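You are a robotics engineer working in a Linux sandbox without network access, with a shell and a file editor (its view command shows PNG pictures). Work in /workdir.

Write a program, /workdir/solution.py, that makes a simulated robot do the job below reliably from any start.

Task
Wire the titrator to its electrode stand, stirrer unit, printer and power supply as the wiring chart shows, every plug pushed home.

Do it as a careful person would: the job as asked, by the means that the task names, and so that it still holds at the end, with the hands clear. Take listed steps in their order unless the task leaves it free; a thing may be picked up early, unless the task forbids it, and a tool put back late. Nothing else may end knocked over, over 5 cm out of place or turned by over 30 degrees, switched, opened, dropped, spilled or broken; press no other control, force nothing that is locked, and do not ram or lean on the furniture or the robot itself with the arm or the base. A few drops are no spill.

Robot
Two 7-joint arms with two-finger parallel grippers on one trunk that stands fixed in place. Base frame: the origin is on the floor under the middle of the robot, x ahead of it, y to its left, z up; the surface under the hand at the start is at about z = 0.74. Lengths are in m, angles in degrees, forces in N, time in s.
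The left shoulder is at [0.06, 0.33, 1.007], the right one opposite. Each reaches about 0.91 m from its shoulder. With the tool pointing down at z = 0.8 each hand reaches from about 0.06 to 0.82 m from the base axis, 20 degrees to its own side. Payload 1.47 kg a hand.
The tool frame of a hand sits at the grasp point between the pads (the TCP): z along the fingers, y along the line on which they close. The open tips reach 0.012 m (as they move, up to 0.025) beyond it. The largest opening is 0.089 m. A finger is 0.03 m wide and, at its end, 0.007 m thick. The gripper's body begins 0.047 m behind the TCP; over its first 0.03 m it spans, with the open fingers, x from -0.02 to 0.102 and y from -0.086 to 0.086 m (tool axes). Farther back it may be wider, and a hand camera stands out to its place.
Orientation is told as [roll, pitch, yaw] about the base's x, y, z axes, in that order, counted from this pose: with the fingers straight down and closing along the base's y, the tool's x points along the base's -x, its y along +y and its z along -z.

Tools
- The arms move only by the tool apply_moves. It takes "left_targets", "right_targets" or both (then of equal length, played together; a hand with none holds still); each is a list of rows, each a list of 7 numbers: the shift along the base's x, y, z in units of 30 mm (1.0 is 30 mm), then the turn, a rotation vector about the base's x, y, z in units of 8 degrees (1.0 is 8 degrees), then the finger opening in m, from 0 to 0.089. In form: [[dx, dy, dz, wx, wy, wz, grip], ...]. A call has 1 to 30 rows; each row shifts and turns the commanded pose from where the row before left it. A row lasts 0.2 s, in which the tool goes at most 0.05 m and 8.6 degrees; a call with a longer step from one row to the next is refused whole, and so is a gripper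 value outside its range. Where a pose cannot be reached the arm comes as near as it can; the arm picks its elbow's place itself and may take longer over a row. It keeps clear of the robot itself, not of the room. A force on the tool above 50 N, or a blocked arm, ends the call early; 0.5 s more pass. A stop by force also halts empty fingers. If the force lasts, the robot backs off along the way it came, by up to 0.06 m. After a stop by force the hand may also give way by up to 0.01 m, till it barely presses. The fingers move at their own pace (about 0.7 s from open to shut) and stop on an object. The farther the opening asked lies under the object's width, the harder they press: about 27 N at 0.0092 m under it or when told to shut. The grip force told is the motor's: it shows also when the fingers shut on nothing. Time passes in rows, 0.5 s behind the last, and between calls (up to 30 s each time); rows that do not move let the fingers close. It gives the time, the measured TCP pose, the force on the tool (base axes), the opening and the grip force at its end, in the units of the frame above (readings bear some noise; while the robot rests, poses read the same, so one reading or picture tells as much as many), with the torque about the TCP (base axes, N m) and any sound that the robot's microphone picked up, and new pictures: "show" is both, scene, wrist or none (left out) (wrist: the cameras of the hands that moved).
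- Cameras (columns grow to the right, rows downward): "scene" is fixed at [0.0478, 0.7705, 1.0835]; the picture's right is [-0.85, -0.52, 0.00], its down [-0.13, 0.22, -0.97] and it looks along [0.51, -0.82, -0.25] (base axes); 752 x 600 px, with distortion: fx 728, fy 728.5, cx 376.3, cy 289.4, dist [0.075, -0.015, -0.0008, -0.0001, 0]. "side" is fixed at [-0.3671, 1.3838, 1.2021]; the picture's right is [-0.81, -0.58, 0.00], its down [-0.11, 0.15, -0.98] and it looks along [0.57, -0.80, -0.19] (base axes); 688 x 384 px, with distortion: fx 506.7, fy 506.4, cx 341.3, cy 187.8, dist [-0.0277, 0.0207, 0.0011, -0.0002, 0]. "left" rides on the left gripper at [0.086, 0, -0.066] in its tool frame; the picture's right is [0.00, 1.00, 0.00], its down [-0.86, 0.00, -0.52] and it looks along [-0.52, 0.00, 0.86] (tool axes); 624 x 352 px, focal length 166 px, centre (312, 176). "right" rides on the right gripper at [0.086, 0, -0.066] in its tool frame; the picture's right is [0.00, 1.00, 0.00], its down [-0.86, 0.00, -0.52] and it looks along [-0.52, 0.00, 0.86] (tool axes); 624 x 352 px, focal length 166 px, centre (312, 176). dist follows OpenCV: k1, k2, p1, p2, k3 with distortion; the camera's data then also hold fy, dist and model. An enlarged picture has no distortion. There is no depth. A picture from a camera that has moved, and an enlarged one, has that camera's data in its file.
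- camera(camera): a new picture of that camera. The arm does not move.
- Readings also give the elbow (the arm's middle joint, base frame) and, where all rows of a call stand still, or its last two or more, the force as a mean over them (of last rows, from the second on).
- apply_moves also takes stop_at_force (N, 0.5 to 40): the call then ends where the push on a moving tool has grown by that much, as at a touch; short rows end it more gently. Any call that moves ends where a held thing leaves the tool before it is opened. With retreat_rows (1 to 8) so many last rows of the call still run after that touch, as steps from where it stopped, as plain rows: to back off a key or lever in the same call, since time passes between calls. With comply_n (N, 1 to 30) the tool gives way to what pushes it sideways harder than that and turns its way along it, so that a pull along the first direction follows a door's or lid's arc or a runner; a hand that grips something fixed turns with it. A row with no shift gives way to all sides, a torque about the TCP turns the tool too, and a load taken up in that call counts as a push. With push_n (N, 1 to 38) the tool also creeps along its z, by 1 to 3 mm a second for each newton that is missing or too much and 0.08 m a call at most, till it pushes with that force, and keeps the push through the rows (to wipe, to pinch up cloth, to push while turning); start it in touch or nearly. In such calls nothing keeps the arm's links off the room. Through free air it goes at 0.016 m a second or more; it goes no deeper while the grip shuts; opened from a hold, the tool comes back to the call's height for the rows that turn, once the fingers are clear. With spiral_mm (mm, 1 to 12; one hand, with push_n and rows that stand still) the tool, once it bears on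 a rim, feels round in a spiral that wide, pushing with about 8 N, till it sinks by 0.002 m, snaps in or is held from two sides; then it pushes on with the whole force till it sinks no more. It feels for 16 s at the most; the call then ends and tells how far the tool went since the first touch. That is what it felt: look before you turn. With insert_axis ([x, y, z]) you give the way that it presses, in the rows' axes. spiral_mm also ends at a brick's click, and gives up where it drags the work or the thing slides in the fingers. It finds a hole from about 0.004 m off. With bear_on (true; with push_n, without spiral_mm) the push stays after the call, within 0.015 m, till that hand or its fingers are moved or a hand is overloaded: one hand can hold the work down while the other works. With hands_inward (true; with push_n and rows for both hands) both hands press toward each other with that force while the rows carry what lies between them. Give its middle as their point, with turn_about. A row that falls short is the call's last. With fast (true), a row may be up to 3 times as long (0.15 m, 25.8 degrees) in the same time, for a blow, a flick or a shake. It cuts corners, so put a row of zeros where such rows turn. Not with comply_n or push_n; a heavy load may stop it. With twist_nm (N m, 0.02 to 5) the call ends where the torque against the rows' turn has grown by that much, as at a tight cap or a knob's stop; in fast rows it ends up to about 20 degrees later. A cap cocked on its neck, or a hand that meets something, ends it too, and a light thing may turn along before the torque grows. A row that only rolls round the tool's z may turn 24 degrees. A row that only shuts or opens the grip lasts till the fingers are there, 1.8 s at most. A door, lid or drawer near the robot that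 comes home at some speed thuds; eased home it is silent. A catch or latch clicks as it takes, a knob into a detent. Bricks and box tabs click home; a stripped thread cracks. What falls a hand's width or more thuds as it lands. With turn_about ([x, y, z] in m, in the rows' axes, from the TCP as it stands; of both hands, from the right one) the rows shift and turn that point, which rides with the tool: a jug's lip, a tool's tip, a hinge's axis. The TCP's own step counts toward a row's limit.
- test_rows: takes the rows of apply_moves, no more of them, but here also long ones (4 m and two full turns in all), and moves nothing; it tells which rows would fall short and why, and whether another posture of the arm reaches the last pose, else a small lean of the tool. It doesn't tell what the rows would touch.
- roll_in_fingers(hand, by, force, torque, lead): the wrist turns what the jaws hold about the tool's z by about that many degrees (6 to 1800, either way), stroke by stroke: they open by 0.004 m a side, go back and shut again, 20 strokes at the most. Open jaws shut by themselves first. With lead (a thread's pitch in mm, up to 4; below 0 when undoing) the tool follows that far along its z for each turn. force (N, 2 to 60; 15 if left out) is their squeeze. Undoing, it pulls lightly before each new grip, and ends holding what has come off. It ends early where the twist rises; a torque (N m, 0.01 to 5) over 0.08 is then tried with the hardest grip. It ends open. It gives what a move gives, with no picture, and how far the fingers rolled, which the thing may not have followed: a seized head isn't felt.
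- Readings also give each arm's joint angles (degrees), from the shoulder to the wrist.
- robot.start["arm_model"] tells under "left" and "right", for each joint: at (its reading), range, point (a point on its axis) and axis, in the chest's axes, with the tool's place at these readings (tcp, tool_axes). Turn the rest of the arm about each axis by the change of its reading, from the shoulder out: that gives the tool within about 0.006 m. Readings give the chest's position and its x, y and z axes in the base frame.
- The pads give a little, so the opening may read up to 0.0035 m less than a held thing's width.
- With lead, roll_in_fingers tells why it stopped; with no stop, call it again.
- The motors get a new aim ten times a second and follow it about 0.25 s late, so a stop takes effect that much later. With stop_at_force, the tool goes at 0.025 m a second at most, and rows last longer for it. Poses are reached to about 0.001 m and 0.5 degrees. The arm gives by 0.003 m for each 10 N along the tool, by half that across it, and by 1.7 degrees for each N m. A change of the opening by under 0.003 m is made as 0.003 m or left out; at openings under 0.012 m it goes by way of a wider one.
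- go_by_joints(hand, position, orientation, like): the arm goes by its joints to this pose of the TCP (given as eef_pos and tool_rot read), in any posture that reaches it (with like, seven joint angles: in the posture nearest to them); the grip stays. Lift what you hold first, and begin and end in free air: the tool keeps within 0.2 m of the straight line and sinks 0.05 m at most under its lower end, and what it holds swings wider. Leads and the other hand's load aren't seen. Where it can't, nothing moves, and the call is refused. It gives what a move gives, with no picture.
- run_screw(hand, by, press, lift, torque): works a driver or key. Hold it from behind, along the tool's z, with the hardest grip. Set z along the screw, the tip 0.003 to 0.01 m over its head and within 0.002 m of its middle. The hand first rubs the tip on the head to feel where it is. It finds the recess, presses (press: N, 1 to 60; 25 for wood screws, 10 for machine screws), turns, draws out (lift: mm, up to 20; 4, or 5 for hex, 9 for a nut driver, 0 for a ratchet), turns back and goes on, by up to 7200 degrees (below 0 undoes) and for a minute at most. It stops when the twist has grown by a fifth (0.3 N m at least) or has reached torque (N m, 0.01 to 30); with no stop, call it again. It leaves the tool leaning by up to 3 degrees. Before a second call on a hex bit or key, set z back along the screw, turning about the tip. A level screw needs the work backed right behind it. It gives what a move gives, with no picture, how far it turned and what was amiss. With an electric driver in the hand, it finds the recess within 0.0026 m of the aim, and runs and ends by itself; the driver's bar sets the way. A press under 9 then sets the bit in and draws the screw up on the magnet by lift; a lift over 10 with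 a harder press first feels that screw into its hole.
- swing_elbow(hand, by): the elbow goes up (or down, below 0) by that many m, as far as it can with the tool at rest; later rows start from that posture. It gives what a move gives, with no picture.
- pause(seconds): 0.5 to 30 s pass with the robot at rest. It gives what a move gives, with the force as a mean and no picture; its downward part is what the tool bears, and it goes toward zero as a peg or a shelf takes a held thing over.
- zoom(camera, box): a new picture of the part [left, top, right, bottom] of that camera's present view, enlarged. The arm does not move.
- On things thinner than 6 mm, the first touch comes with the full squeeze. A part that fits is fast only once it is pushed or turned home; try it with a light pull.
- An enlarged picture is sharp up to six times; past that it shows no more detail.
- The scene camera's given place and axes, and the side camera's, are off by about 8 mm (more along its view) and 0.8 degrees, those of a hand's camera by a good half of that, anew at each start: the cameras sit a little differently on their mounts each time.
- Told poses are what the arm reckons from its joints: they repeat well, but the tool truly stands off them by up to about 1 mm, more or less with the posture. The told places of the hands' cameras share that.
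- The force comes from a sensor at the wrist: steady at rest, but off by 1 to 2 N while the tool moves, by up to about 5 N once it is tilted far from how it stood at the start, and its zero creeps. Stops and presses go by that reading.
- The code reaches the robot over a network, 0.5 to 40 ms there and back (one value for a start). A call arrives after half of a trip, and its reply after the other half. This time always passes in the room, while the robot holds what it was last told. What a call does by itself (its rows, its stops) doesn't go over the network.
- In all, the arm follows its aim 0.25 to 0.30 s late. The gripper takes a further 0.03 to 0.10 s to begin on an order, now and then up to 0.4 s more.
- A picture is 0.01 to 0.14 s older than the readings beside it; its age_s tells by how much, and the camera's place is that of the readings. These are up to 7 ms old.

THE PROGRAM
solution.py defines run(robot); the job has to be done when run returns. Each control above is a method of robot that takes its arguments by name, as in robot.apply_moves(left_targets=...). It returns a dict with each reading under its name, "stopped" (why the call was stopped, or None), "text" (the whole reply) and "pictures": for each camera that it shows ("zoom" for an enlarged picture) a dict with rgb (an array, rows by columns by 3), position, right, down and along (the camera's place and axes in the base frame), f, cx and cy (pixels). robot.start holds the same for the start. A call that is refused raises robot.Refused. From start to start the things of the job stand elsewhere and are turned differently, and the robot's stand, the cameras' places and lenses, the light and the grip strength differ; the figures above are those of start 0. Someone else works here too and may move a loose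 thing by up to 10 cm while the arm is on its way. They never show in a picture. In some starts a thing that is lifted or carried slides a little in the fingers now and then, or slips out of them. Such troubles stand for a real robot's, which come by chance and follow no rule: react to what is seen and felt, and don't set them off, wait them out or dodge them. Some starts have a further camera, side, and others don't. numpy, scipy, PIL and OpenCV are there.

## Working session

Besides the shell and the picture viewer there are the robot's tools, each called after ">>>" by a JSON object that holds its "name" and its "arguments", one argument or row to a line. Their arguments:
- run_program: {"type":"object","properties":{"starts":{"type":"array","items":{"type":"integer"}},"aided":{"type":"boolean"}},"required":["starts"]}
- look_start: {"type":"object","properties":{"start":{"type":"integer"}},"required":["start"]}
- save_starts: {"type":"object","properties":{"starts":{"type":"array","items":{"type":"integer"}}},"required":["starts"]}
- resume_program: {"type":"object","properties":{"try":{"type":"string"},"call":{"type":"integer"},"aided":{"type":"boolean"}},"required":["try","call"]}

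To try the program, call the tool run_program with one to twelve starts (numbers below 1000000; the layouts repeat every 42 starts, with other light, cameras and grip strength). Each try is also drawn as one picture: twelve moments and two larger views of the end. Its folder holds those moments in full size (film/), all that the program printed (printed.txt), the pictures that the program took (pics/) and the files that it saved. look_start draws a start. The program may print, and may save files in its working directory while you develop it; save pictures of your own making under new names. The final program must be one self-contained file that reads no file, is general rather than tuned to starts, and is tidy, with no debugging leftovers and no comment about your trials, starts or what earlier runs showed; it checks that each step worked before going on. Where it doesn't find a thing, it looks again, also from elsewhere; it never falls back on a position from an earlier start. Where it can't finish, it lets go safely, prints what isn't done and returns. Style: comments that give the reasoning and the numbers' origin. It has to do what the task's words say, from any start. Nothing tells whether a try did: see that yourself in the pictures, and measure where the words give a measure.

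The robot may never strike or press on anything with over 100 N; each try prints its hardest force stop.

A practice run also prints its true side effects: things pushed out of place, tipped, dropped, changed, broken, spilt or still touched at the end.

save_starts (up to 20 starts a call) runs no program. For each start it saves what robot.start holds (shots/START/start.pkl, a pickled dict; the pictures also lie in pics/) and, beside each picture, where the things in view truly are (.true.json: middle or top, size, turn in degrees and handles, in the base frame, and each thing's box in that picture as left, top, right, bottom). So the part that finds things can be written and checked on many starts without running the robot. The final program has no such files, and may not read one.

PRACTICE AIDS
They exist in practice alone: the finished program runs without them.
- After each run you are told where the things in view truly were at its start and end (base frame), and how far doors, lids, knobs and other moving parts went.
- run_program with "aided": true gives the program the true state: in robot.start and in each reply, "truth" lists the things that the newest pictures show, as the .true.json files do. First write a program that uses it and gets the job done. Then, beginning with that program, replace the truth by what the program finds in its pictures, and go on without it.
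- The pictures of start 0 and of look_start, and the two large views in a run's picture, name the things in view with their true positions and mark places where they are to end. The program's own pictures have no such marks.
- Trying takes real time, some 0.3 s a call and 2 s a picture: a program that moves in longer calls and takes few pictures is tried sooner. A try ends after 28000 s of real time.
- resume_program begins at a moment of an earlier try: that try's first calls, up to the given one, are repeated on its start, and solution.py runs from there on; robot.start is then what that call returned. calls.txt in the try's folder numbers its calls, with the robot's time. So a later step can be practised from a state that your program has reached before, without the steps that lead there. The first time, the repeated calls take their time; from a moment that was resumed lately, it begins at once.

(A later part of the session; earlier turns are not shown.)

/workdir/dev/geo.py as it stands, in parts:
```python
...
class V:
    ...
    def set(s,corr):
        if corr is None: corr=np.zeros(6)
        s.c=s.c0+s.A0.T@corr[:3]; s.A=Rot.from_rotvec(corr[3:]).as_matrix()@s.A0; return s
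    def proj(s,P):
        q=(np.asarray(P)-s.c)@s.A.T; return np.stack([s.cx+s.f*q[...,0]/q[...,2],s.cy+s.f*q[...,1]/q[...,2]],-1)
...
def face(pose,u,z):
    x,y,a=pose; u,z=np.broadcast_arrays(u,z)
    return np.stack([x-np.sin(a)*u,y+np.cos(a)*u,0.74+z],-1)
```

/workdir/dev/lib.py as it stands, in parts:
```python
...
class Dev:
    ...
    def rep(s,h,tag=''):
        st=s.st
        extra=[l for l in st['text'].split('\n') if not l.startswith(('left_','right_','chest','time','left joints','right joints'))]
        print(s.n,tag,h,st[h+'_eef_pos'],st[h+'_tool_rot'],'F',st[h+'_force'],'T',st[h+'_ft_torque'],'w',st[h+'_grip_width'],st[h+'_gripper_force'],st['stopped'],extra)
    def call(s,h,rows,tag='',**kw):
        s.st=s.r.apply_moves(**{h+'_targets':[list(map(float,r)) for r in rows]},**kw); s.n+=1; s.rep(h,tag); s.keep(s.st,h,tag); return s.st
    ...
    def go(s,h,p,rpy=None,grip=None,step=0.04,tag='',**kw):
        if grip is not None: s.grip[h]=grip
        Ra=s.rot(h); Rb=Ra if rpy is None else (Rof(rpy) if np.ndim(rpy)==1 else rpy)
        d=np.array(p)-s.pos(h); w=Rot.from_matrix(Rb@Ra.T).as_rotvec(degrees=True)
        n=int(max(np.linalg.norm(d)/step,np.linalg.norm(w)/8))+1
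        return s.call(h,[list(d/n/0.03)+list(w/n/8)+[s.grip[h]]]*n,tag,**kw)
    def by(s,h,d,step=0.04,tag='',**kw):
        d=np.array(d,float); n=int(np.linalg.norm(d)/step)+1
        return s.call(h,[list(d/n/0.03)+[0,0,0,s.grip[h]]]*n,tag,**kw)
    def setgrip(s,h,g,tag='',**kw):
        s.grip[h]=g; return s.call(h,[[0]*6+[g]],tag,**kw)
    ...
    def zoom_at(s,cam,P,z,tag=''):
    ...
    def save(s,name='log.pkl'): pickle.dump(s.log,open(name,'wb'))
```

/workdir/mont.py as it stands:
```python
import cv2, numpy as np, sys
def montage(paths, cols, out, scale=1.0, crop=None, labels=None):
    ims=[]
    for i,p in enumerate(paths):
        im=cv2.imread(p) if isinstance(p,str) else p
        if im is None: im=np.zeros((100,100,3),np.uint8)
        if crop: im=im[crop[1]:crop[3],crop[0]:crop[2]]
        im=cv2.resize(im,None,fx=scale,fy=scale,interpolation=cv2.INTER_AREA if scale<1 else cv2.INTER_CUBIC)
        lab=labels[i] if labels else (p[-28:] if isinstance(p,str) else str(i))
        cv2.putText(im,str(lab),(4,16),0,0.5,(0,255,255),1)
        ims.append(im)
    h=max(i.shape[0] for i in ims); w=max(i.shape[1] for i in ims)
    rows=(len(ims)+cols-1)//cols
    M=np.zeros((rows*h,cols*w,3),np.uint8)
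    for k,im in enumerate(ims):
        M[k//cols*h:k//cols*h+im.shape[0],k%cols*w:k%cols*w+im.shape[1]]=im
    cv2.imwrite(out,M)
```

View /workdir/v/m1.png

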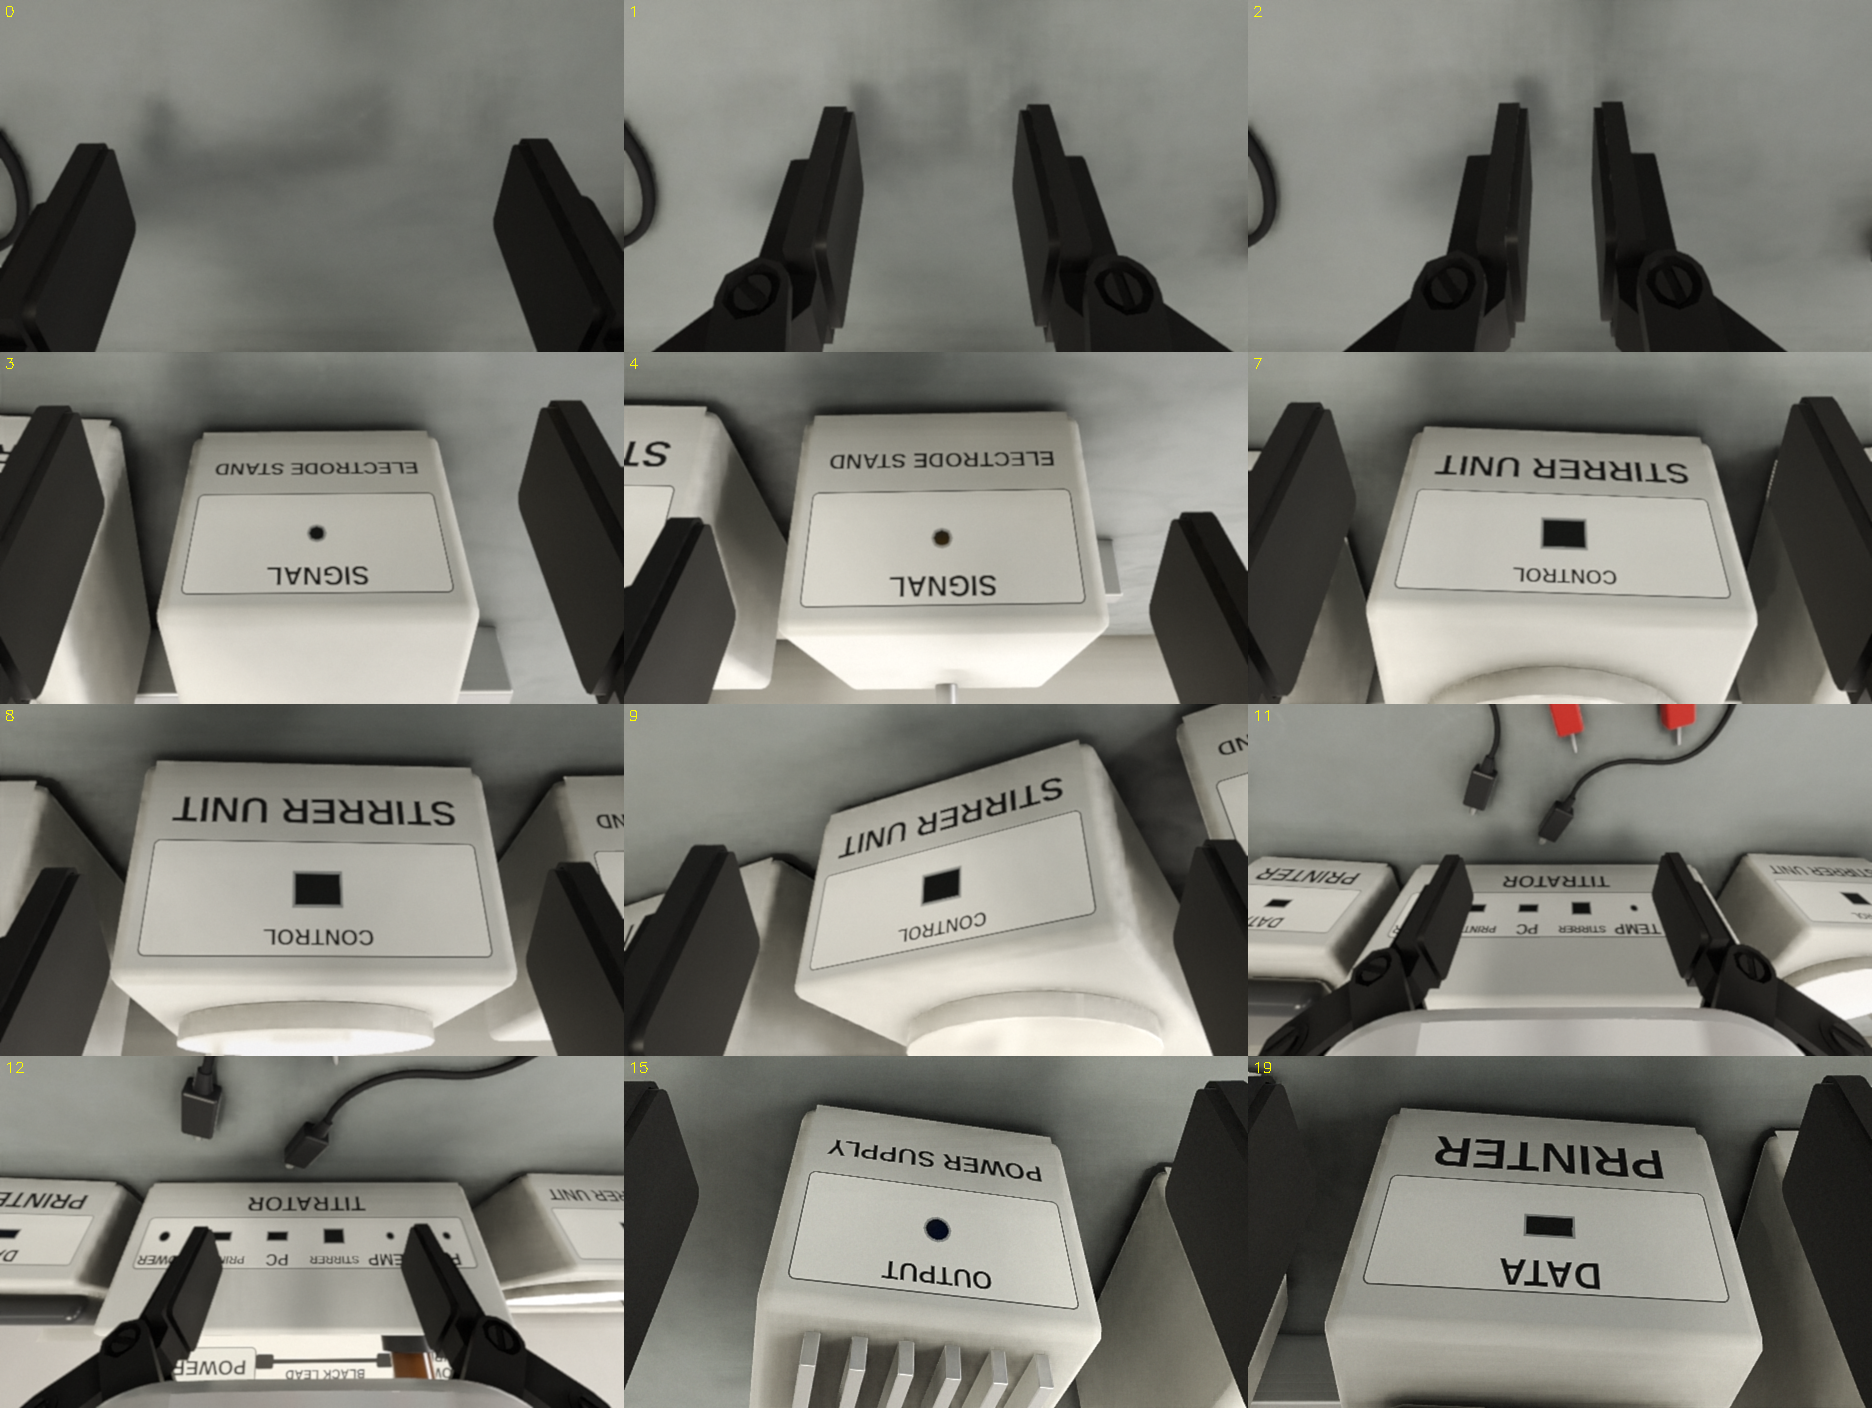

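```bash
cd /workdir; sed -i "s/\['cam'\]/['hand']/g" dev/ba.py; python3 dev/ba.py
```

```text
ele left 60 [-0.0023  0.1572 -0.1853]
ele left 60 [ 0.01   -0.6837  0.4573]
ele left 60 [ 0.0014 -0.0939  1.0859]
sti left 70 [0.0004 0.006  0.0395]
sti left 70 [0.0561 0.8035 0.2557]
sti left 70 [ 0.028   0.4015 -0.5409]
tit left 80 [ 0.0003 -0.6939 -0.1624]
tit left 80 [ 0.0001 -0.185   0.1878]
tit left 80 [ 0.0002 -0.5624  0.1606]
tit right 80 [ 0.0003 -0.6509  0.1993]
tit right 80 [-0.0001  0.1229 -0.0924]
tit right 80 [-0.0001  0.1545  0.1407]
tit right 80 [-0.0002  0.5834 -0.3748]
pri right 58 [0.0438 0.5678 0.5982]
pri right 57 [-0.1636 -2.1231 -0.6678]
pri right 58 [-0.0111 -0.1438  0.3252]
pow right 71 [ 0.069   0.384  -0.2164]
pow right 71 [ 0.2096  1.1671 -0.419 ]
pow right 71 [0.0628 0.3495 0.1725]
left [ 1.7811 -0.9613 -3.6681] [ 0.2131  0.5965 -0.0675]
right [-1.735   5.8759  8.4855] [ 0.749  -1.0396  0.9333]
ele [0.6677 0.33  ] 0.8370919056263614
sti [0.6584 0.2049] -3.9915119057642134
tit [ 0.6657 -0.0048] 0.023596360507257497
pri [ 0.6565 -0.2007] -4.406656811304567
pow [ 0.6284 -0.3356] -10.18046180436403
```

View /workdir/v/m1.png

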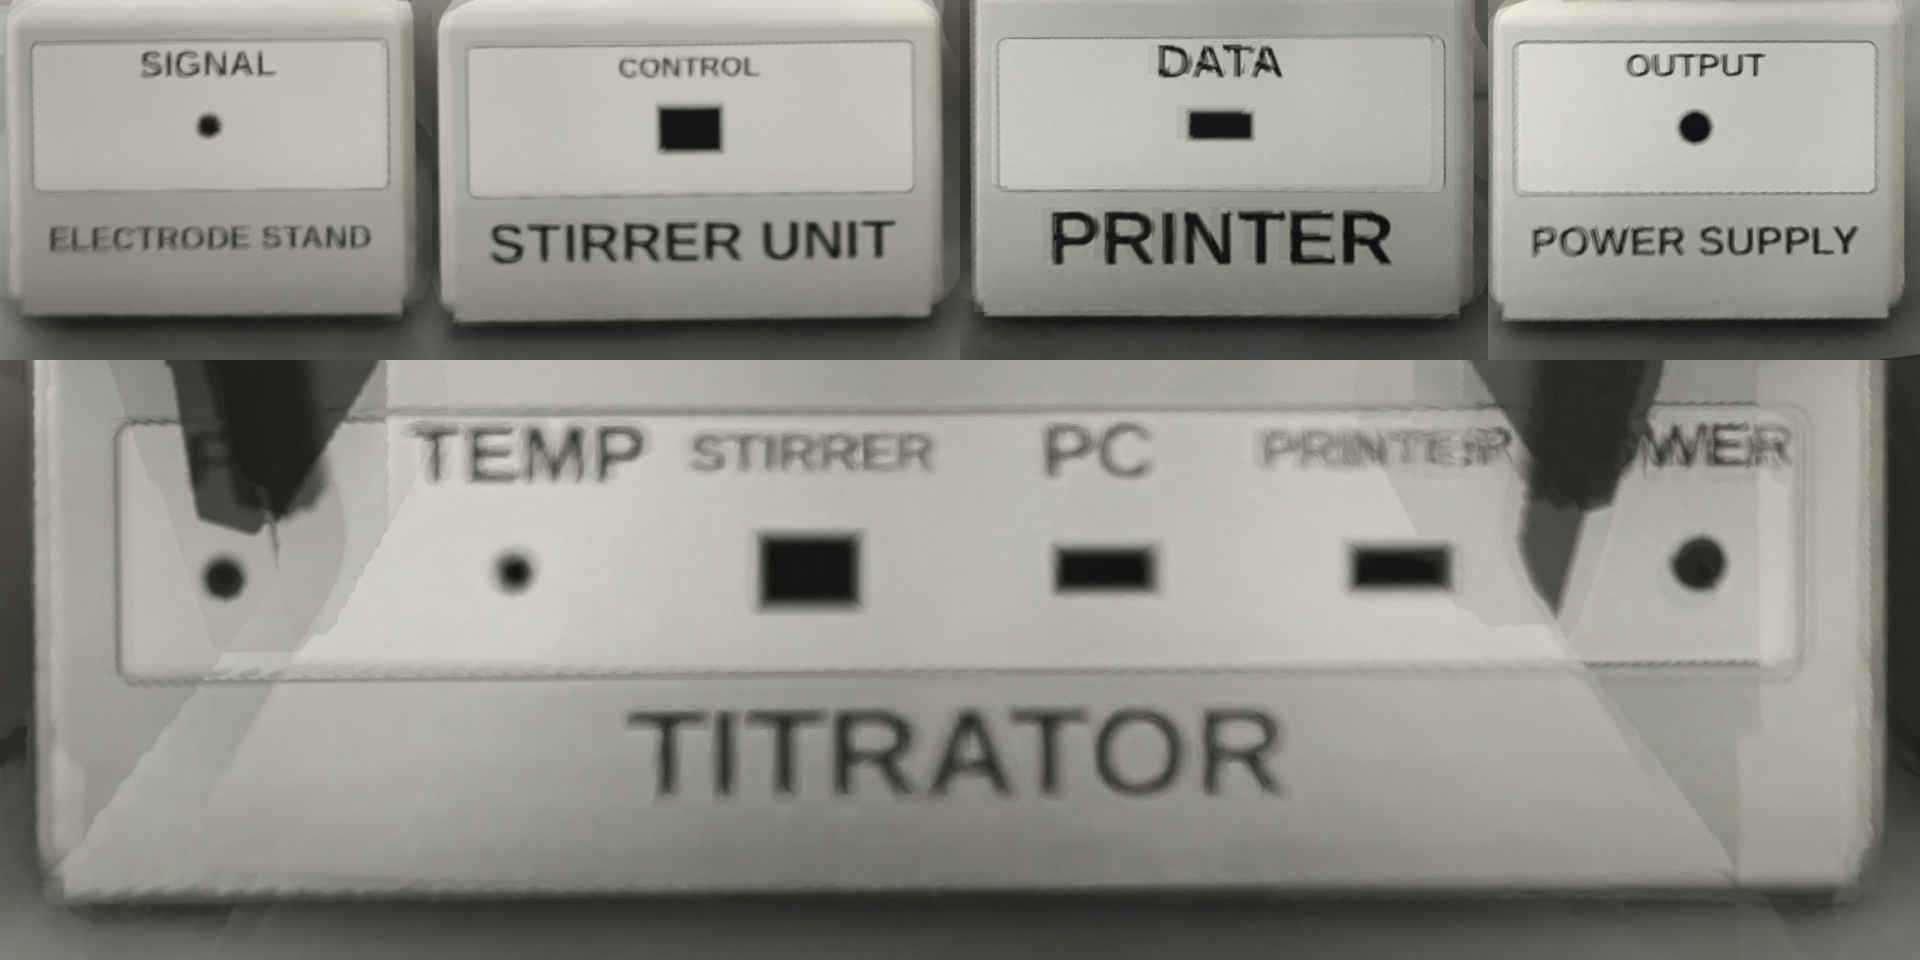

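```bash
cd /workdir; cat > dev/e2.py <<'EOF'
def ax(a): return np.array([np.cos(np.radians(a)),np.sin(np.radians(a)),0])
def run(robot):
    d=Dev(robot); d.scene=robot.start['pictures']['scene']
    h='right'
    d.go('left',[0.40,0.45,1.05],[0,0,0])
    c=np.array([0.563,-0.236,0.7465]); a=1
    g=c-0.005*ax(a); g[2]=0.766
    d.go(h,g+[0,0,0.03],[0,0,a],0.032)
    d.zoom_at(h,c,5,'above')
    d.st=robot.pause(seconds=1); d.n+=1; d.rep(h)
    d.zoom_at(h,c,5,'above2')
    d.go(h,g,[0,0,a],step=0.01)
    d.zoom_at(h,c,5,'at')
    d.setgrip(h,0.0)
    d.zoom_at(h,c,5,'shut')
    d.by(h,[0,0,0.042],step=0.01)
    d.zoom_at(h,c+[0,0,0.042],5,'lifted')
    P=np.array([0.6574,-0.2007,0.788]); a=-6
    t=P-(0.0295+0.006)*ax(a)+[0,0,0.0195]
    d.go(h,t,[0,0,a],step=0.015); d.go(h,t,[0,0,a])
    d.zoom_at(h,P-0.015*ax(a),5,'pre')
    d.zoom_at('scene',P,6,'pre')
    d.by(h,0.02*ax(a),step=0.001,stop_at_force=3,tag='touch')
    d.zoom_at(h,P-0.015*ax(a),5,'touch')
    d.call(h,[[0]*6+[0.0]]*10,'spiral',push_n=20,spiral_mm=4,insert_axis=list(ax(a)))
    d.zoom_at(h,P-0.015*ax(a),5,'spiral')
    d.zoom_at('scene',P,6,'spiral')
    d.setgrip(h,0.028)
    d.by(h,[0,0,0.04],step=0.01)
    d.zoom_at(h,P-0.015*ax(a),5,'after')
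    d.zoom_at('scene',P,6,'after')
    d.save()
EOF
cat dev/lib.py dev/e2.py > solution.py; cat > show.py <<'EOF'
import sys,glob,pickle
from mont import *
run=sorted(glob.glob('runs/*'))[-1] if sys.argv[1]=='-' else glob.glob('runs/%s_*'%sys.argv[1])[0]
L=pickle.load(open(run+'/log.pkl','rb'))
idx=eval(sys.argv[2]) if len(sys.argv)>2 else range(len(L))
sc=float(sys.argv[3]) if len(sys.argv)>3 else 1
ims=[]
for i in idx:
    im=L[i]['pic']['rgb'][...,::-1].copy()
    if im.shape[0]>352: im=cv2.resize(im,None,fx=352/im.shape[0],fy=352/im.shape[0],interpolation=cv2.INTER_AREA)
    ims.append(im)
montage(ims,int(3/sc),'v/m1.png',sc,labels=['%d %s'%(i,L[i]['tag']) for i in idx])
EOF
```

```text
(no output)
```

>>> {"name": "run_program", "arguments": {
  "starts": [0],
  "aided": true
}}

```text
start 0: the program ran to its end; ended at 24 s after 24 calls; force stops 0; side effects: none; picture: runs/006_start0/film.png
truly, at the start (base frame, m): red lead middle [0.427, 0.01, 0.744]; red plug middle [0.532, 0.068, 0.747], turned -74.0 degrees; red plug middle [0.535, 0.003, 0.747], turned -76.0 degrees; yellow lead middle [0.477, 0.409, 0.742]; yellow plug middle [0.584, 0.378, 0.746], turned -121.0 degrees; yellow plug middle [0.556, 0.33, 0.746], turned -121.0 degrees; blue lead middle [0.457, -0.266, 0.742]; blue plug middle [0.563, -0.236, 0.746], turned -89.0 degrees; blue plug middle [0.564, -0.292, 0.746], turned -89.0 degrees; black lead middle [0.509, 0.022, 0.742]; black plug middle [0.616, -0.005, 0.746], turned -120.0 degrees; black plug middle [0.586, -0.056, 0.746], turned -114.0 degrees; printer middle [0.727, -0.208, 0.787], turned -96.0 degrees; power supply middle [0.697, -0.349, 0.779], turned -101.0 degrees
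truly, at the end (base frame, m): red lead middle [0.427, 0.01, 0.744]; red plug middle [0.532, 0.068, 0.747], turned -74.0 degrees; red plug middle [0.535, 0.003, 0.747], turned -76.0 degrees; yellow lead middle [0.477, 0.409, 0.742]; yellow plug middle [0.584, 0.378, 0.746], turned -121.0 degrees; yellow plug middle [0.556, 0.33, 0.746], turned -121.0 degrees; blue lead middle [0.502, -0.227, 0.751]; blue plug middle [0.65, -0.206, 0.786], turned -95.0 degrees; blue plug middle [0.565, -0.29, 0.746], turned -101.0 degrees; black lead middle [0.509, 0.022, 0.742]; black plug middle [0.616, -0.005, 0.746], turned -120.0 degrees; black plug middle [0.586, -0.056, 0.746], turned -114.0 degrees; printer middle [0.736, -0.211, 0.787], turned -93.0 degrees; power supply middle [0.697, -0.349, 0.779], turned -101.0 degrees; titrator middle [0.735, -0.006, 0.821], turned -91.0 degrees; wiring chart middle [0.961, 0.006, 0.918], turned -96.0 degrees
1  left [0.3997, 0.4495, 1.0506] [0.0, 0.2, 0.0] F [0.4, -0.2, 0.0] T [0.03, 0.06, -0.01] w 0.0888 0.2 None []
2  right [0.5581, -0.2359, 0.7957] [0.0, 0.2, 1.2] F [0.2, 0.1, 0.2] T [0.0, 0.03, 0.0] w 0.0314 0.0 None []
4  right [0.5577, -0.2361, 0.7955] [0.0, 0.0, 1.1] F [0.0, -0.1, 0.3] T [0.02, -0.01, 0.0] w 0.0314 0.0 None []
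6  right [0.5587, -0.2359, 0.7667] [0.0, 0.0, 1.1] F [-0.1, 0.1, 0.2] T [-0.01, -0.02, 0.01] w 0.0314 0.0 None []
8  right [0.5584, -0.2358, 0.7662] [0.0, 0.0, 1.1] F [-0.2, 0.0, 0.1] T [0.0, -0.02, 0.01] w 0.0159 26.9 None []
10  right [0.5588, -0.2359, 0.8083] [0.0, 0.0, 1.1] F [0.1, 0.1, -0.1] T [0.0, 0.01, 0.0] w 0.0159 27.2 None []
12  right [0.6221, -0.197, 0.8074] [0.2, -0.2, -6.1] F [-0.2, -0.2, 0.0] T [0.02, -0.05, 0.01] w 0.0159 27.4 None []
13  right [0.6217, -0.1967, 0.8069] [-0.1, 0.2, -6.1] F [-0.5, 0.0, -0.2] T [0.0, -0.08, 0.0] w 0.0159 26.8 None []
16 touch right [0.6286, -0.1975, 0.8073] [-0.1, 0.2, -6.0] F [-0.7, -0.2, -0.1] T [0.03, 0.02, 0.0] w 0.0159 27.4 stopped in row 11 (right hand): the force on the tool changed by as much as was asked; the commanded pose now lies on the row's line, as far along as the tool got ["stopped in row 11 (right hand): the force on the tool changed by as much as was asked; the commanded pose now lies on the row's line, as far along as the tool got"]
18 spiral right [0.6486, -0.2059, 0.8069] [-0.5, 6.6, -5.6] F [-2.7, -0.6, 0.8] T [-0.03, -0.04, 0.05] w 0.0159 26.9 stopped in row 10 (right hand): it sank and bears again, or is held from two sides; the commanded pose is now the measured one ['the right tool went since the first touch: [0.0183, -0.0084, 0.0018]', 'heard: snap', 'stopped in row 10 (right hand): it sank and bears again, or is held from two sides; the commanded pose is now the measured one']
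21  right [0.6489, -0.2048, 0.8073] [-0.5, 6.6, -5.6] F [-0.4, 0.2, 0.0] T [-0.02, -0.06, -0.01] w 0.0281 0.0 None []
22  right [0.649, -0.2052, 0.8469] [-0.5, 6.6, -5.7] F [-0.2, 0.1, -0.2] T [0.0, -0.03, -0.01] w 0.0281 0.0 None []
```

```bash
cd /workdir; python3 show.py -
```

```text
(no output)
```

View /workdir/v/m1.png

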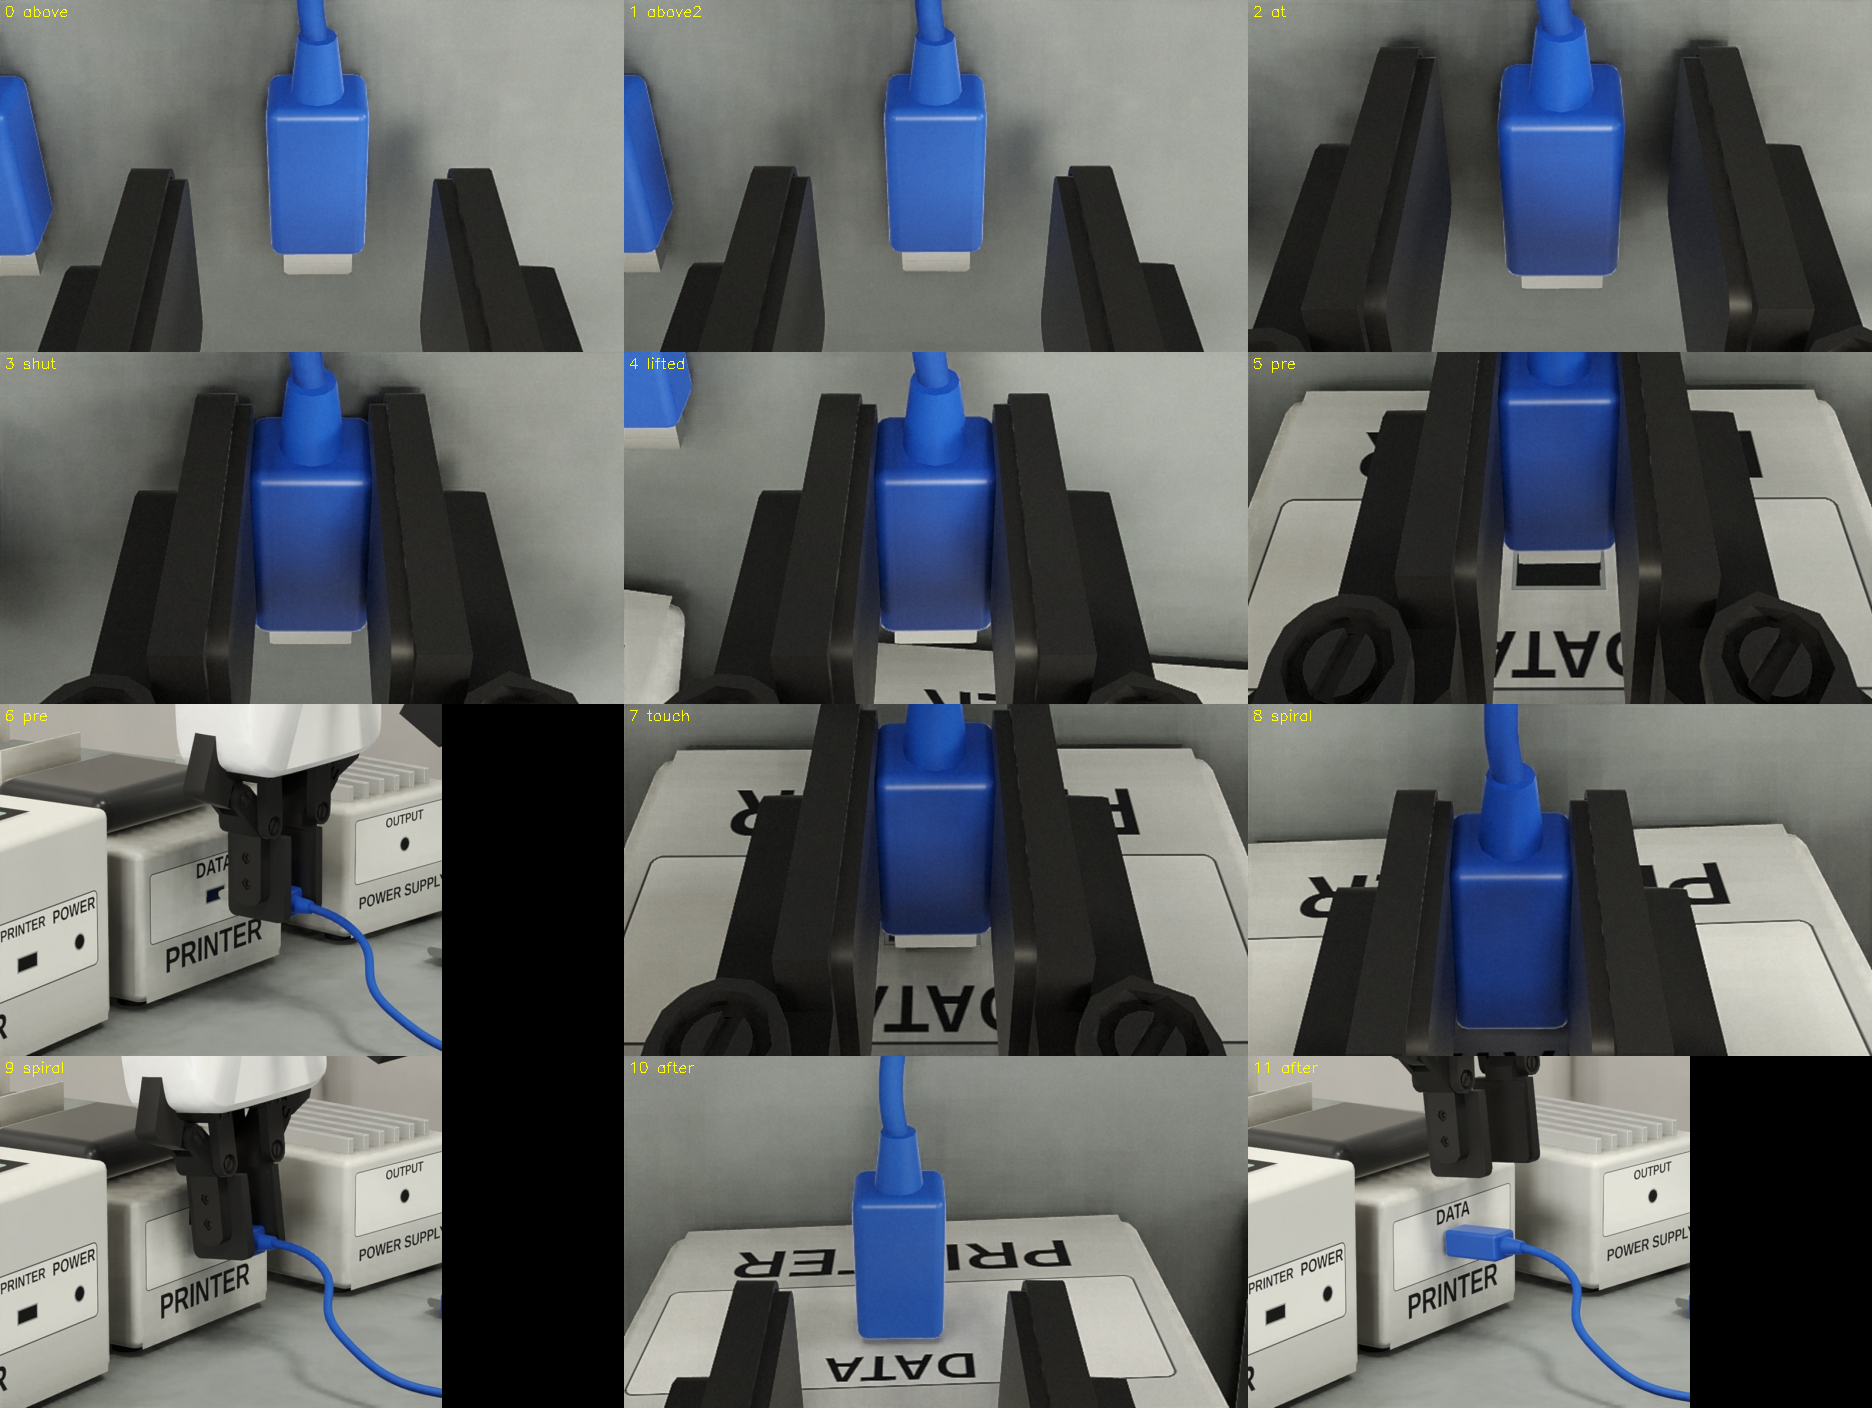

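```bash
cd /workdir; cat >> dev/geo.py <<'EOF'
def grey(v):
    if not hasattr(v,'g'): v.g=cv2.cvtColor(v.rgb,cv2.COLOR_RGB2GRAY).astype(np.float32)
    return v.g
from scipy.ndimage import gaussian_filter1d
def search(img,uv,t,reach,kind,sigma=1.0,along=2):
    """kind +1: rises along n; -1 falls; 0: dark ridge. n = (t_y,-t_x)"""
    n=np.stack([t[:,1],-t[:,0]],1); s=np.arange(-reach-4,reach+4.01,0.5)
    prof=0
    for a in range(-along,along+1):
        q=(uv[:,None]+a*t[:,None]+s[None,:,None]*n[:,None]).astype(np.float32)
        prof=prof+cv2.remap(img,q[...,0],q[...,1],cv2.INTER_LINEAR,borderMode=cv2.BORDER_REPLICATE)
    prof/=2*along+1
    d1=gaussian_filter1d(prof,2*sigma,axis=1,order=1)*2; d2=gaussian_filter1d(prof,2*sigma,axis=1,order=2)*4
    kind=np.broadcast_to(kind,len(uv))[:,None]
    r=np.where(kind==0,d2,d1*kind); r[:,:7]=r[:,-7:]=-1e3
    k=r.argmax(1); i=np.arange(len(k)); a,b,c=r[i,k-1],r[i,k],r[i,k+1]
    ok=(a>-999)&(c>-999)&(uv[:,0]>3)&(uv[:,1]>3)&(uv[:,0]<img.shape[1]-4)&(uv[:,1]<img.shape[0]-4)
    off=s[k]+0.25*(a-c)/np.minimum(a-2*b+c,-1e-6)
    return uv+n*off[:,None],n,b*ok,prof[i,np.clip(k-7,0,None)],prof[i,np.clip(k+7,0,len(s)-1)]
EOF
cat > dev/ba2.py <<'EOF'
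import sys; sys.path.insert(0,'dev'); sys.path.insert(0,'.')
from geo import *
from mont import montage
L=pickle.load(open('runs/005_start0/log.pkl','rb'))[3:]
corr,pose=pickle.load(open('dev/cal0.pkl','rb'))
T={'ele':(0.738,0.33,0),'sti':(0.727,0.2,-4),'tit':(0.735,-0.006,-1),'pri':(0.727,-0.208,-6),'pow':(0.697,-0.349,-11)}
tp={k:np.array([v[0]-.07*np.cos(np.radians(v[2])),v[1]-.07*np.sin(np.radians(v[2])),np.radians(v[2])]) for k,v in T.items()}
names=list(T)
M=dict(ele=37.1,sti=46.5,pri=46.5,pow=37.5,tit=105.5,lo=-13.3,hi=18.,pitch=36.8,jack=2.3,barrel=3.3,rjw=6.5,rjh=4.6,usbw=6.6,usbh=2.9,z=48.5)
H={'ele':['jack'],'sti':['rj'],'pri':['usb'],'pow':['barrel'],'tit':['jack','jack','rj','usb','usb','barrel']}
def model(k,M):
    P=[];Tn=[];K=[]
    def seg(a,b,n,kind):
        a=np.array(a);b=np.array(b)
        for s in np.linspace(0.12,0.88,n): P.append(a+(b-a)*s); Tn.append((b-a)/np.linalg.norm(b-a)); K.append(kind)
    def box(u,w,lo,hi,n,m,kind):
        seg((u-w,lo),(u+w,lo),n,kind);seg((u+w,lo),(u+w,hi),m,kind);seg((u+w,hi),(u-w,hi),n,kind);seg((u-w,hi),(u-w,lo),m,kind)
    box(0,M[k],M['lo'],M['hi'],30,12,0)
    for i,h in enumerate(H[k]):
        u=(2.5-i)*M['pitch'] if k=='tit' else 0
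        if h in('rj','usb'): box(u,M[h+'w'],-M[h+'h'],M[h+'h'],5,3,-1)
        else:
            for a in np.arange(12)*np.pi/6: P.append([u+M[h]*np.cos(a),M[h]*np.sin(a)]);Tn.append([-np.sin(a),np.cos(a)]);K.append(-1)
    P=np.array(P)*1e-3; P[:,1]+=M['z']*1e-3
    return P,np.array(Tn),np.array(K)
views=[V(l['pic']) for l in L]; dv=np.zeros((len(L),6)); keys=list(M)
def pts(i,corr,pose,M,dv):
    l=L[i]; v=views[i].set(corr[l['hand']]+dv[i]); P,Tn,K=model(l['tag'],M)
    uv=v.proj(face(pose[l['tag']],P[:,0],P[:,1])); Q=P+1e-4*Tn; t=v.proj(face(pose[l['tag']],Q[:,0],Q[:,1]))-uv
    return uv,t/np.linalg.norm(t,axis=1)[:,None],K
from scipy.sparse import lil_matrix
for it,reach in enumerate([9,5,3,2]):
    obs=[]
    for i,l in enumerate(L):
        uv,t,K=pts(i,corr,pose,M,dv); g=grey(views[i])
        q,n,b,a0,a1=search(g,uv,t,reach*views[i].f/580+1,K)
        ok=np.where(K==0,(b>2)&(np.minimum(a0,a1)>110)&(abs(a0-a1)<30),(b>8))
        obs.append((q,n,ok))
    def unpack(x):
        return {'left':x[:6],'right':x[6:12]},{k:x[12+3*i:15+3*i] for i,k in enumerate(names)},dict(zip(keys,x[27:27+len(keys)]*1000)),x[27+len(keys):].reshape(-1,6)
    def fun(x):
        c,p,m,d=unpack(x); out=[]
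        for i in range(len(L)):
            uv,_,_=pts(i,c,p,m,d); q,n,ok=obs[i]; out.append(((uv-q)*n).sum(1)*ok/0.4)
        out.append((d/np.array([5e-4]*3+[2e-3]*3)).ravel()*.3); out.append(x[:12]/np.tile([6e-3]*3+[0.012]*3,2)*.3)
        out+= [(p[k]-tp[k])/[3e-4,3e-4,5e-3]*.3 for k in names]; out.append([(m['z']-46)/.3*.3])
        return np.concatenate(out)
    x0=np.concatenate([corr['left'],corr['right']]+[pose[k] for k in names]+[[M[k]/1000 for k in keys],dv.ravel()])
    r=least_squares(fun,x0,loss='cauchy',f_scale=2.0 if it<2 else 1,x_scale=0.001,max_nfev=12); corr,pose,M,dv=unpack(r.x)
    print(it,np.median(abs(r.fun[r.fun!=0])),{k:round(v,2) for k,v in M.items()})
for h in corr: print(h,corr[h][:3]*1000,np.degrees(corr[h][3:]))
for k in pose: print(k,pose[k][:2]-tp[k][:2],np.degrees(pose[k][2]))
for i,l in enumerate(L): print(l['tag'],l['hand'],obs[i][2].sum(),np.round(dv[i,:3]*1000,2),np.round(np.degrees(dv[i,3:]),2))
pickle.dump((corr,pose,M,dv),open('dev/cal1.pkl','wb'))
EOF
time python3 dev/ba2.py
```

```text
0 0.9563587777490309 {'ele': np.float64(37.49), 'sti': np.float64(46.43), 'pri': np.float64(46.35), 'pow': np.float64(37.25), 'tit': np.float64(105.67), 'lo': np.float64(-13.43), 'hi': np.float64(18.13), 'pitch': np.float64(36.83), 'jack': np.float64(2.08), 'barrel': np.float64(3.29), 'rjw': np.float64(6.45), 'rjh': np.float64(4.56), 'usbw': np.float64(6.58), 'usbh': np.float64(2.85), 'z': np.float64(48.53)}
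1 0.38406458719977715 {'ele': np.float64(37.52), 'sti': np.float64(46.65), 'pri': np.float64(46.03), 'pow': np.float64(37.43), 'tit': np.float64(105.64), 'lo': np.float64(-13.86), 'hi': np.float64(17.8), 'pitch': np.float64(36.18), 'jack': np.float64(0.79), 'barrel': np.float64(3.29), 'rjw': np.float64(6.16), 'rjh': np.float64(4.44), 'usbw': np.float64(6.81), 'usbh': np.float64(2.2), 'z': np.float64(48.47)}
2 0.13791357681620228 {'ele': np.float64(38.21), 'sti': np.float64(47.48), 'pri': np.float64(47.02), 'pow': np.float64(38.18), 'tit': np.float64(104.52), 'lo': np.float64(-13.21), 'hi': np.float64(19.1), 'pitch': np.float64(36.36), 'jack': np.float64(-1.14), 'barrel': np.float64(3.29), 'rjw': np.float64(4.96), 'rjh': np.float64(4.44), 'usbw': np.float64(8.3), 'usbh': np.float64(1.21), 'z': np.float64(46.78)}
3 0.1313035247026562 {'ele': np.float64(38.22), 'sti': np.float64(47.48), 'pri': np.float64(47.03), 'pow': np.float64(38.19), 'tit': np.float64(104.3), 'lo': np.float64(-12.77), 'hi': np.float64(19.55), 'pitch': np.float64(36.44), 'jack': np.float64(-1.88), 'barrel': np.float64(3.29), 'rjw': np.float64(4.81), 'rjh': np.float64(4.44), 'usbw': np.float64(8.23), 'usbh': np.float64(0.39), 'z': np.float64(46.44)}
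left [ 0.3752 -1.3188 -5.202 ] [-0.1273  0.3128 -0.3408]
right [-2.5544  5.7282  9.5389] [ 0.6519 -0.9199  0.6864]
ele [0.0015 0.0004] 0.7152181642050838
sti [0.0026 0.0001] -3.7595554227254704
tit [-0.0018 -0.0008] 0.07064043064744036
pri [0.0015 0.0032] -4.599360050095991
pow [0.0024 0.0001] -10.220033503237701
ele left 90 [ 0.13 -0.22 -2.3 ] [-0.02 -0.02  0.02]
ele left 90 [-0.04 -0.02 -1.03] [ 0.   -0.07 -0.15]
ele left 92 [ 0.49  1.17 -1.75] [-0.08 -0.08 -0.07]
ele left 92 [-1.39  0.74 -1.8 ] [-0.01 -0.    0.14]
sti left 84 [-0.21  0.18 -2.81] [-0.01 -0.02 -0.04]
sti left 84 [-0.36  0.65 -0.79] [ 0.02 -0.07 -0.21]
sti left 84 [ 1.33  1.24 -1.95] [-0.08 -0.08 -0.28]
sti left 85 [-0.69  0.1  -1.31] [-0.04  0.   -0.01]
tit left 66 [-0.47 -1.2   3.54] [-0.01  0.05  0.08]
tit left 90 [ 0.46 -1.25  2.93] [-0.03 -0.    0.1 ]
tit left 84 [-0.95 -0.48  4.35] [0.   0.01 0.01]
tit left 76 [ 0.72 -1.26  2.88] [-0.07  0.01  0.15]
pow right 84 [-0.05  0.16 -3.  ] [-0.04  0.1   0.19]
pow right 84 [-0.66  0.28 -1.41] [ 0.01 -0.03 -0.16]
pow right 84 [ 1.91  0.16 -1.75] [ 0.04 -0.01 -0.02]
pow right 84 [-1.12  0.14 -2.17] [-0.03  0.02  0.01]
pri right 84 [ 4.59  0.21 -2.61] [0.01 0.12 0.35]
pri right 84 [ 3.77 -0.16 -0.24] [-0.01 -0.09 -0.16]
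pri right 50 [-16.44   5.19   5.14] [ 0.09  0.15 -0.05]
pri right 85 [2.19 1.24 0.69] [ 0.   -0.03  0.08]
tit right 51 [ 0.2  -1.36  2.27] [-0.02 -0.    0.01]
tit right 71 [ 0.18 -2.16  1.2 ] [-0.02 -0.04 -0.15]
tit right 69 [-0.12 -1.39  1.15] [-0.14 -0.05 -0.26]
tit right 74 [ 2.14 -2.57  1.65] [ 0.02 -0.03 -0.07]
real	1m58.683s
user	2m4.338s
sys	0m0.345s
```

```bash
cd /workdir; python3 - <<'EOF'
s=open('dev/ba2.py').read()
s=s.replace("5,3,-1)","5,3,1)").replace("K.append(-1)","K.append(1)")
s=s.replace("    l=L[i]; v=views[i].set(corr[l['hand']]+dv[i]); P,Tn,K=model(l['tag'],M)","""    l=L[i]; v=views[i].set(corr[l['hand']]+dv[i]); key=(l['tag'],tuple(M.values()))
    if key not in cache: cache[key]=model(l['tag'],M)
    P,Tn,K=cache[key]""").replace("from scipy.sparse","cache={}\nfrom scipy.sparse")
s=s.replace("[9,5,3,2]","[9,6,4,3,2]").replace("round(v,2)","round(float(v),2)").replace("max_nfev=12","max_nfev=10")
open('dev/ba2.py','w').write(s)
EOF
time python3 dev/ba2.py
```

```text
0 1.094836140535749 {'ele': 37.28, 'sti': 46.37, 'pri': 46.65, 'pow': 37.33, 'tit': 105.66, 'lo': -13.46, 'hi': 18.06, 'pitch': 36.9, 'jack': 2.0, 'barrel': 3.01, 'rjw': 6.36, 'rjh': 4.44, 'usbw': 6.54, 'usbh': 2.76, 'z': 48.54}
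1 0.9126933766715131 {'ele': 37.35, 'sti': 46.44, 'pri': 46.15, 'pow': 37.3, 'tit': 105.76, 'lo': -13.5, 'hi': 18.05, 'pitch': 36.94, 'jack': 2.11, 'barrel': 3.16, 'rjw': 6.35, 'rjh': 4.39, 'usbw': 6.47, 'usbh': 2.76, 'z': 48.45}
2 0.44432344255637085 {'ele': 37.28, 'sti': 46.42, 'pri': 45.61, 'pow': 37.18, 'tit': 106.44, 'lo': -13.41, 'hi': 18.03, 'pitch': 37.17, 'jack': 2.1, 'barrel': 3.21, 'rjw': 6.35, 'rjh': 4.5, 'usbw': 6.48, 'usbh': 2.76, 'z': 48.12}
3 0.15312548428429884 {'ele': 36.94, 'sti': 45.9, 'pri': 45.45, 'pow': 36.92, 'tit': 108.47, 'lo': -13.35, 'hi': 17.88, 'pitch': 37.87, 'jack': 2.1, 'barrel': 3.17, 'rjw': 6.41, 'rjh': 4.57, 'usbw': 6.64, 'usbh': 2.77, 'z': 47.32}
4 0.13077974116988628 {'ele': 36.9, 'sti': 45.84, 'pri': 45.42, 'pow': 36.94, 'tit': 108.53, 'lo': -13.38, 'hi': 17.81, 'pitch': 37.88, 'jack': 2.11, 'barrel': 3.18, 'rjw': 6.42, 'rjh': 4.53, 'usbw': 6.65, 'usbh': 2.79, 'z': 46.1}
left [ 0.6944 -0.951  -1.4873] [-0.2824  0.3605 -0.6885]
right [ 1.2454  4.7987 12.428 ] [ 0.6438 -0.1026 -0.1312]
ele [-0.0004  0.0001] 0.04287944594892481
sti [ 0.0001 -0.    ] -4.09457568185536
tit [ 0.0027 -0.0003] -0.8399276421094258
pri [-0.0013 -0.0002] -5.852502833647934
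pow [-0.      0.0004] -11.47009975289817
ele left 96 [ 0.01 -0.04  0.41] [ 0.13 -0.09 -0.02]
ele left 96 [-0.3  -1.05  0.24] [ 0.17 -0.03 -0.06]
ele left 96 [-0.46  0.42  0.46] [ 0.16  0.   -0.2 ]
ele left 96 [0.18 0.55 0.87] [0.04 0.06 0.05]
sti left 100 [-0.35 -0.06 -0.4 ] [ 0.12 -0.04  0.12]
sti left 100 [-0.22 -0.53 -0.07] [ 0.12  0.05 -0.03]
sti left 100 [0.17 0.3  0.11] [ 0.09  0.04 -0.21]
sti left 100 [ 0.51 -0.2   0.93] [-0.05 -0.11  0.06]
tit left 98 [ 0.17 -0.25 -5.67] [-0.19  0.03  0.06]
tit left 139 [ 0.35 -0.05 -4.02] [-0.31 -0.01  0.09]
tit left 123 [ 2.19  0.2  -5.09] [-0.2   0.1   0.04]
tit left 125 [-1.32  0.47 -5.08] [-0.45  0.    0.01]
pow right 96 [-0.38  0.34 -0.33] [ 0.11 -0.07  0.02]
pow right 96 [-1.39 -0.32 -0.35] [0.14 0.04 0.04]
pow right 96 [ 0.23 -0.43  0.58] [ 0.32  0.06 -0.11]
pow right 96 [-0.05  0.21  0.19] [0.02 0.02 0.03]
pri right 100 [0.84 0.32 0.02] [0.15 0.04 0.1 ]
pri right 100 [-0.43 -0.56  0.58] [-0.01  0.1  -0.02]
pri right 68 [ 0.24 -0.11  1.21] [-0.1   0.01  0.06]
pri right 100 [ 0.19 -0.08  1.49] [ 0.04 -0.    0.07]
tit right 89 [ 0.12  0.04 -4.73] [ 0.01 -0.   -0.02]
tit right 122 [ 0.01 -0.22 -3.74] [-0.12 -0.02 -0.03]
tit right 116 [ 1.71  0.6  -6.16] [-0.41 -0.1  -0.04]
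tit right 121 [-0.7   0.24 -5.08] [-0.43 -0.1  -0.12]
real	0m18.111s
user	0m24.563s
sys	0m0.216s
```

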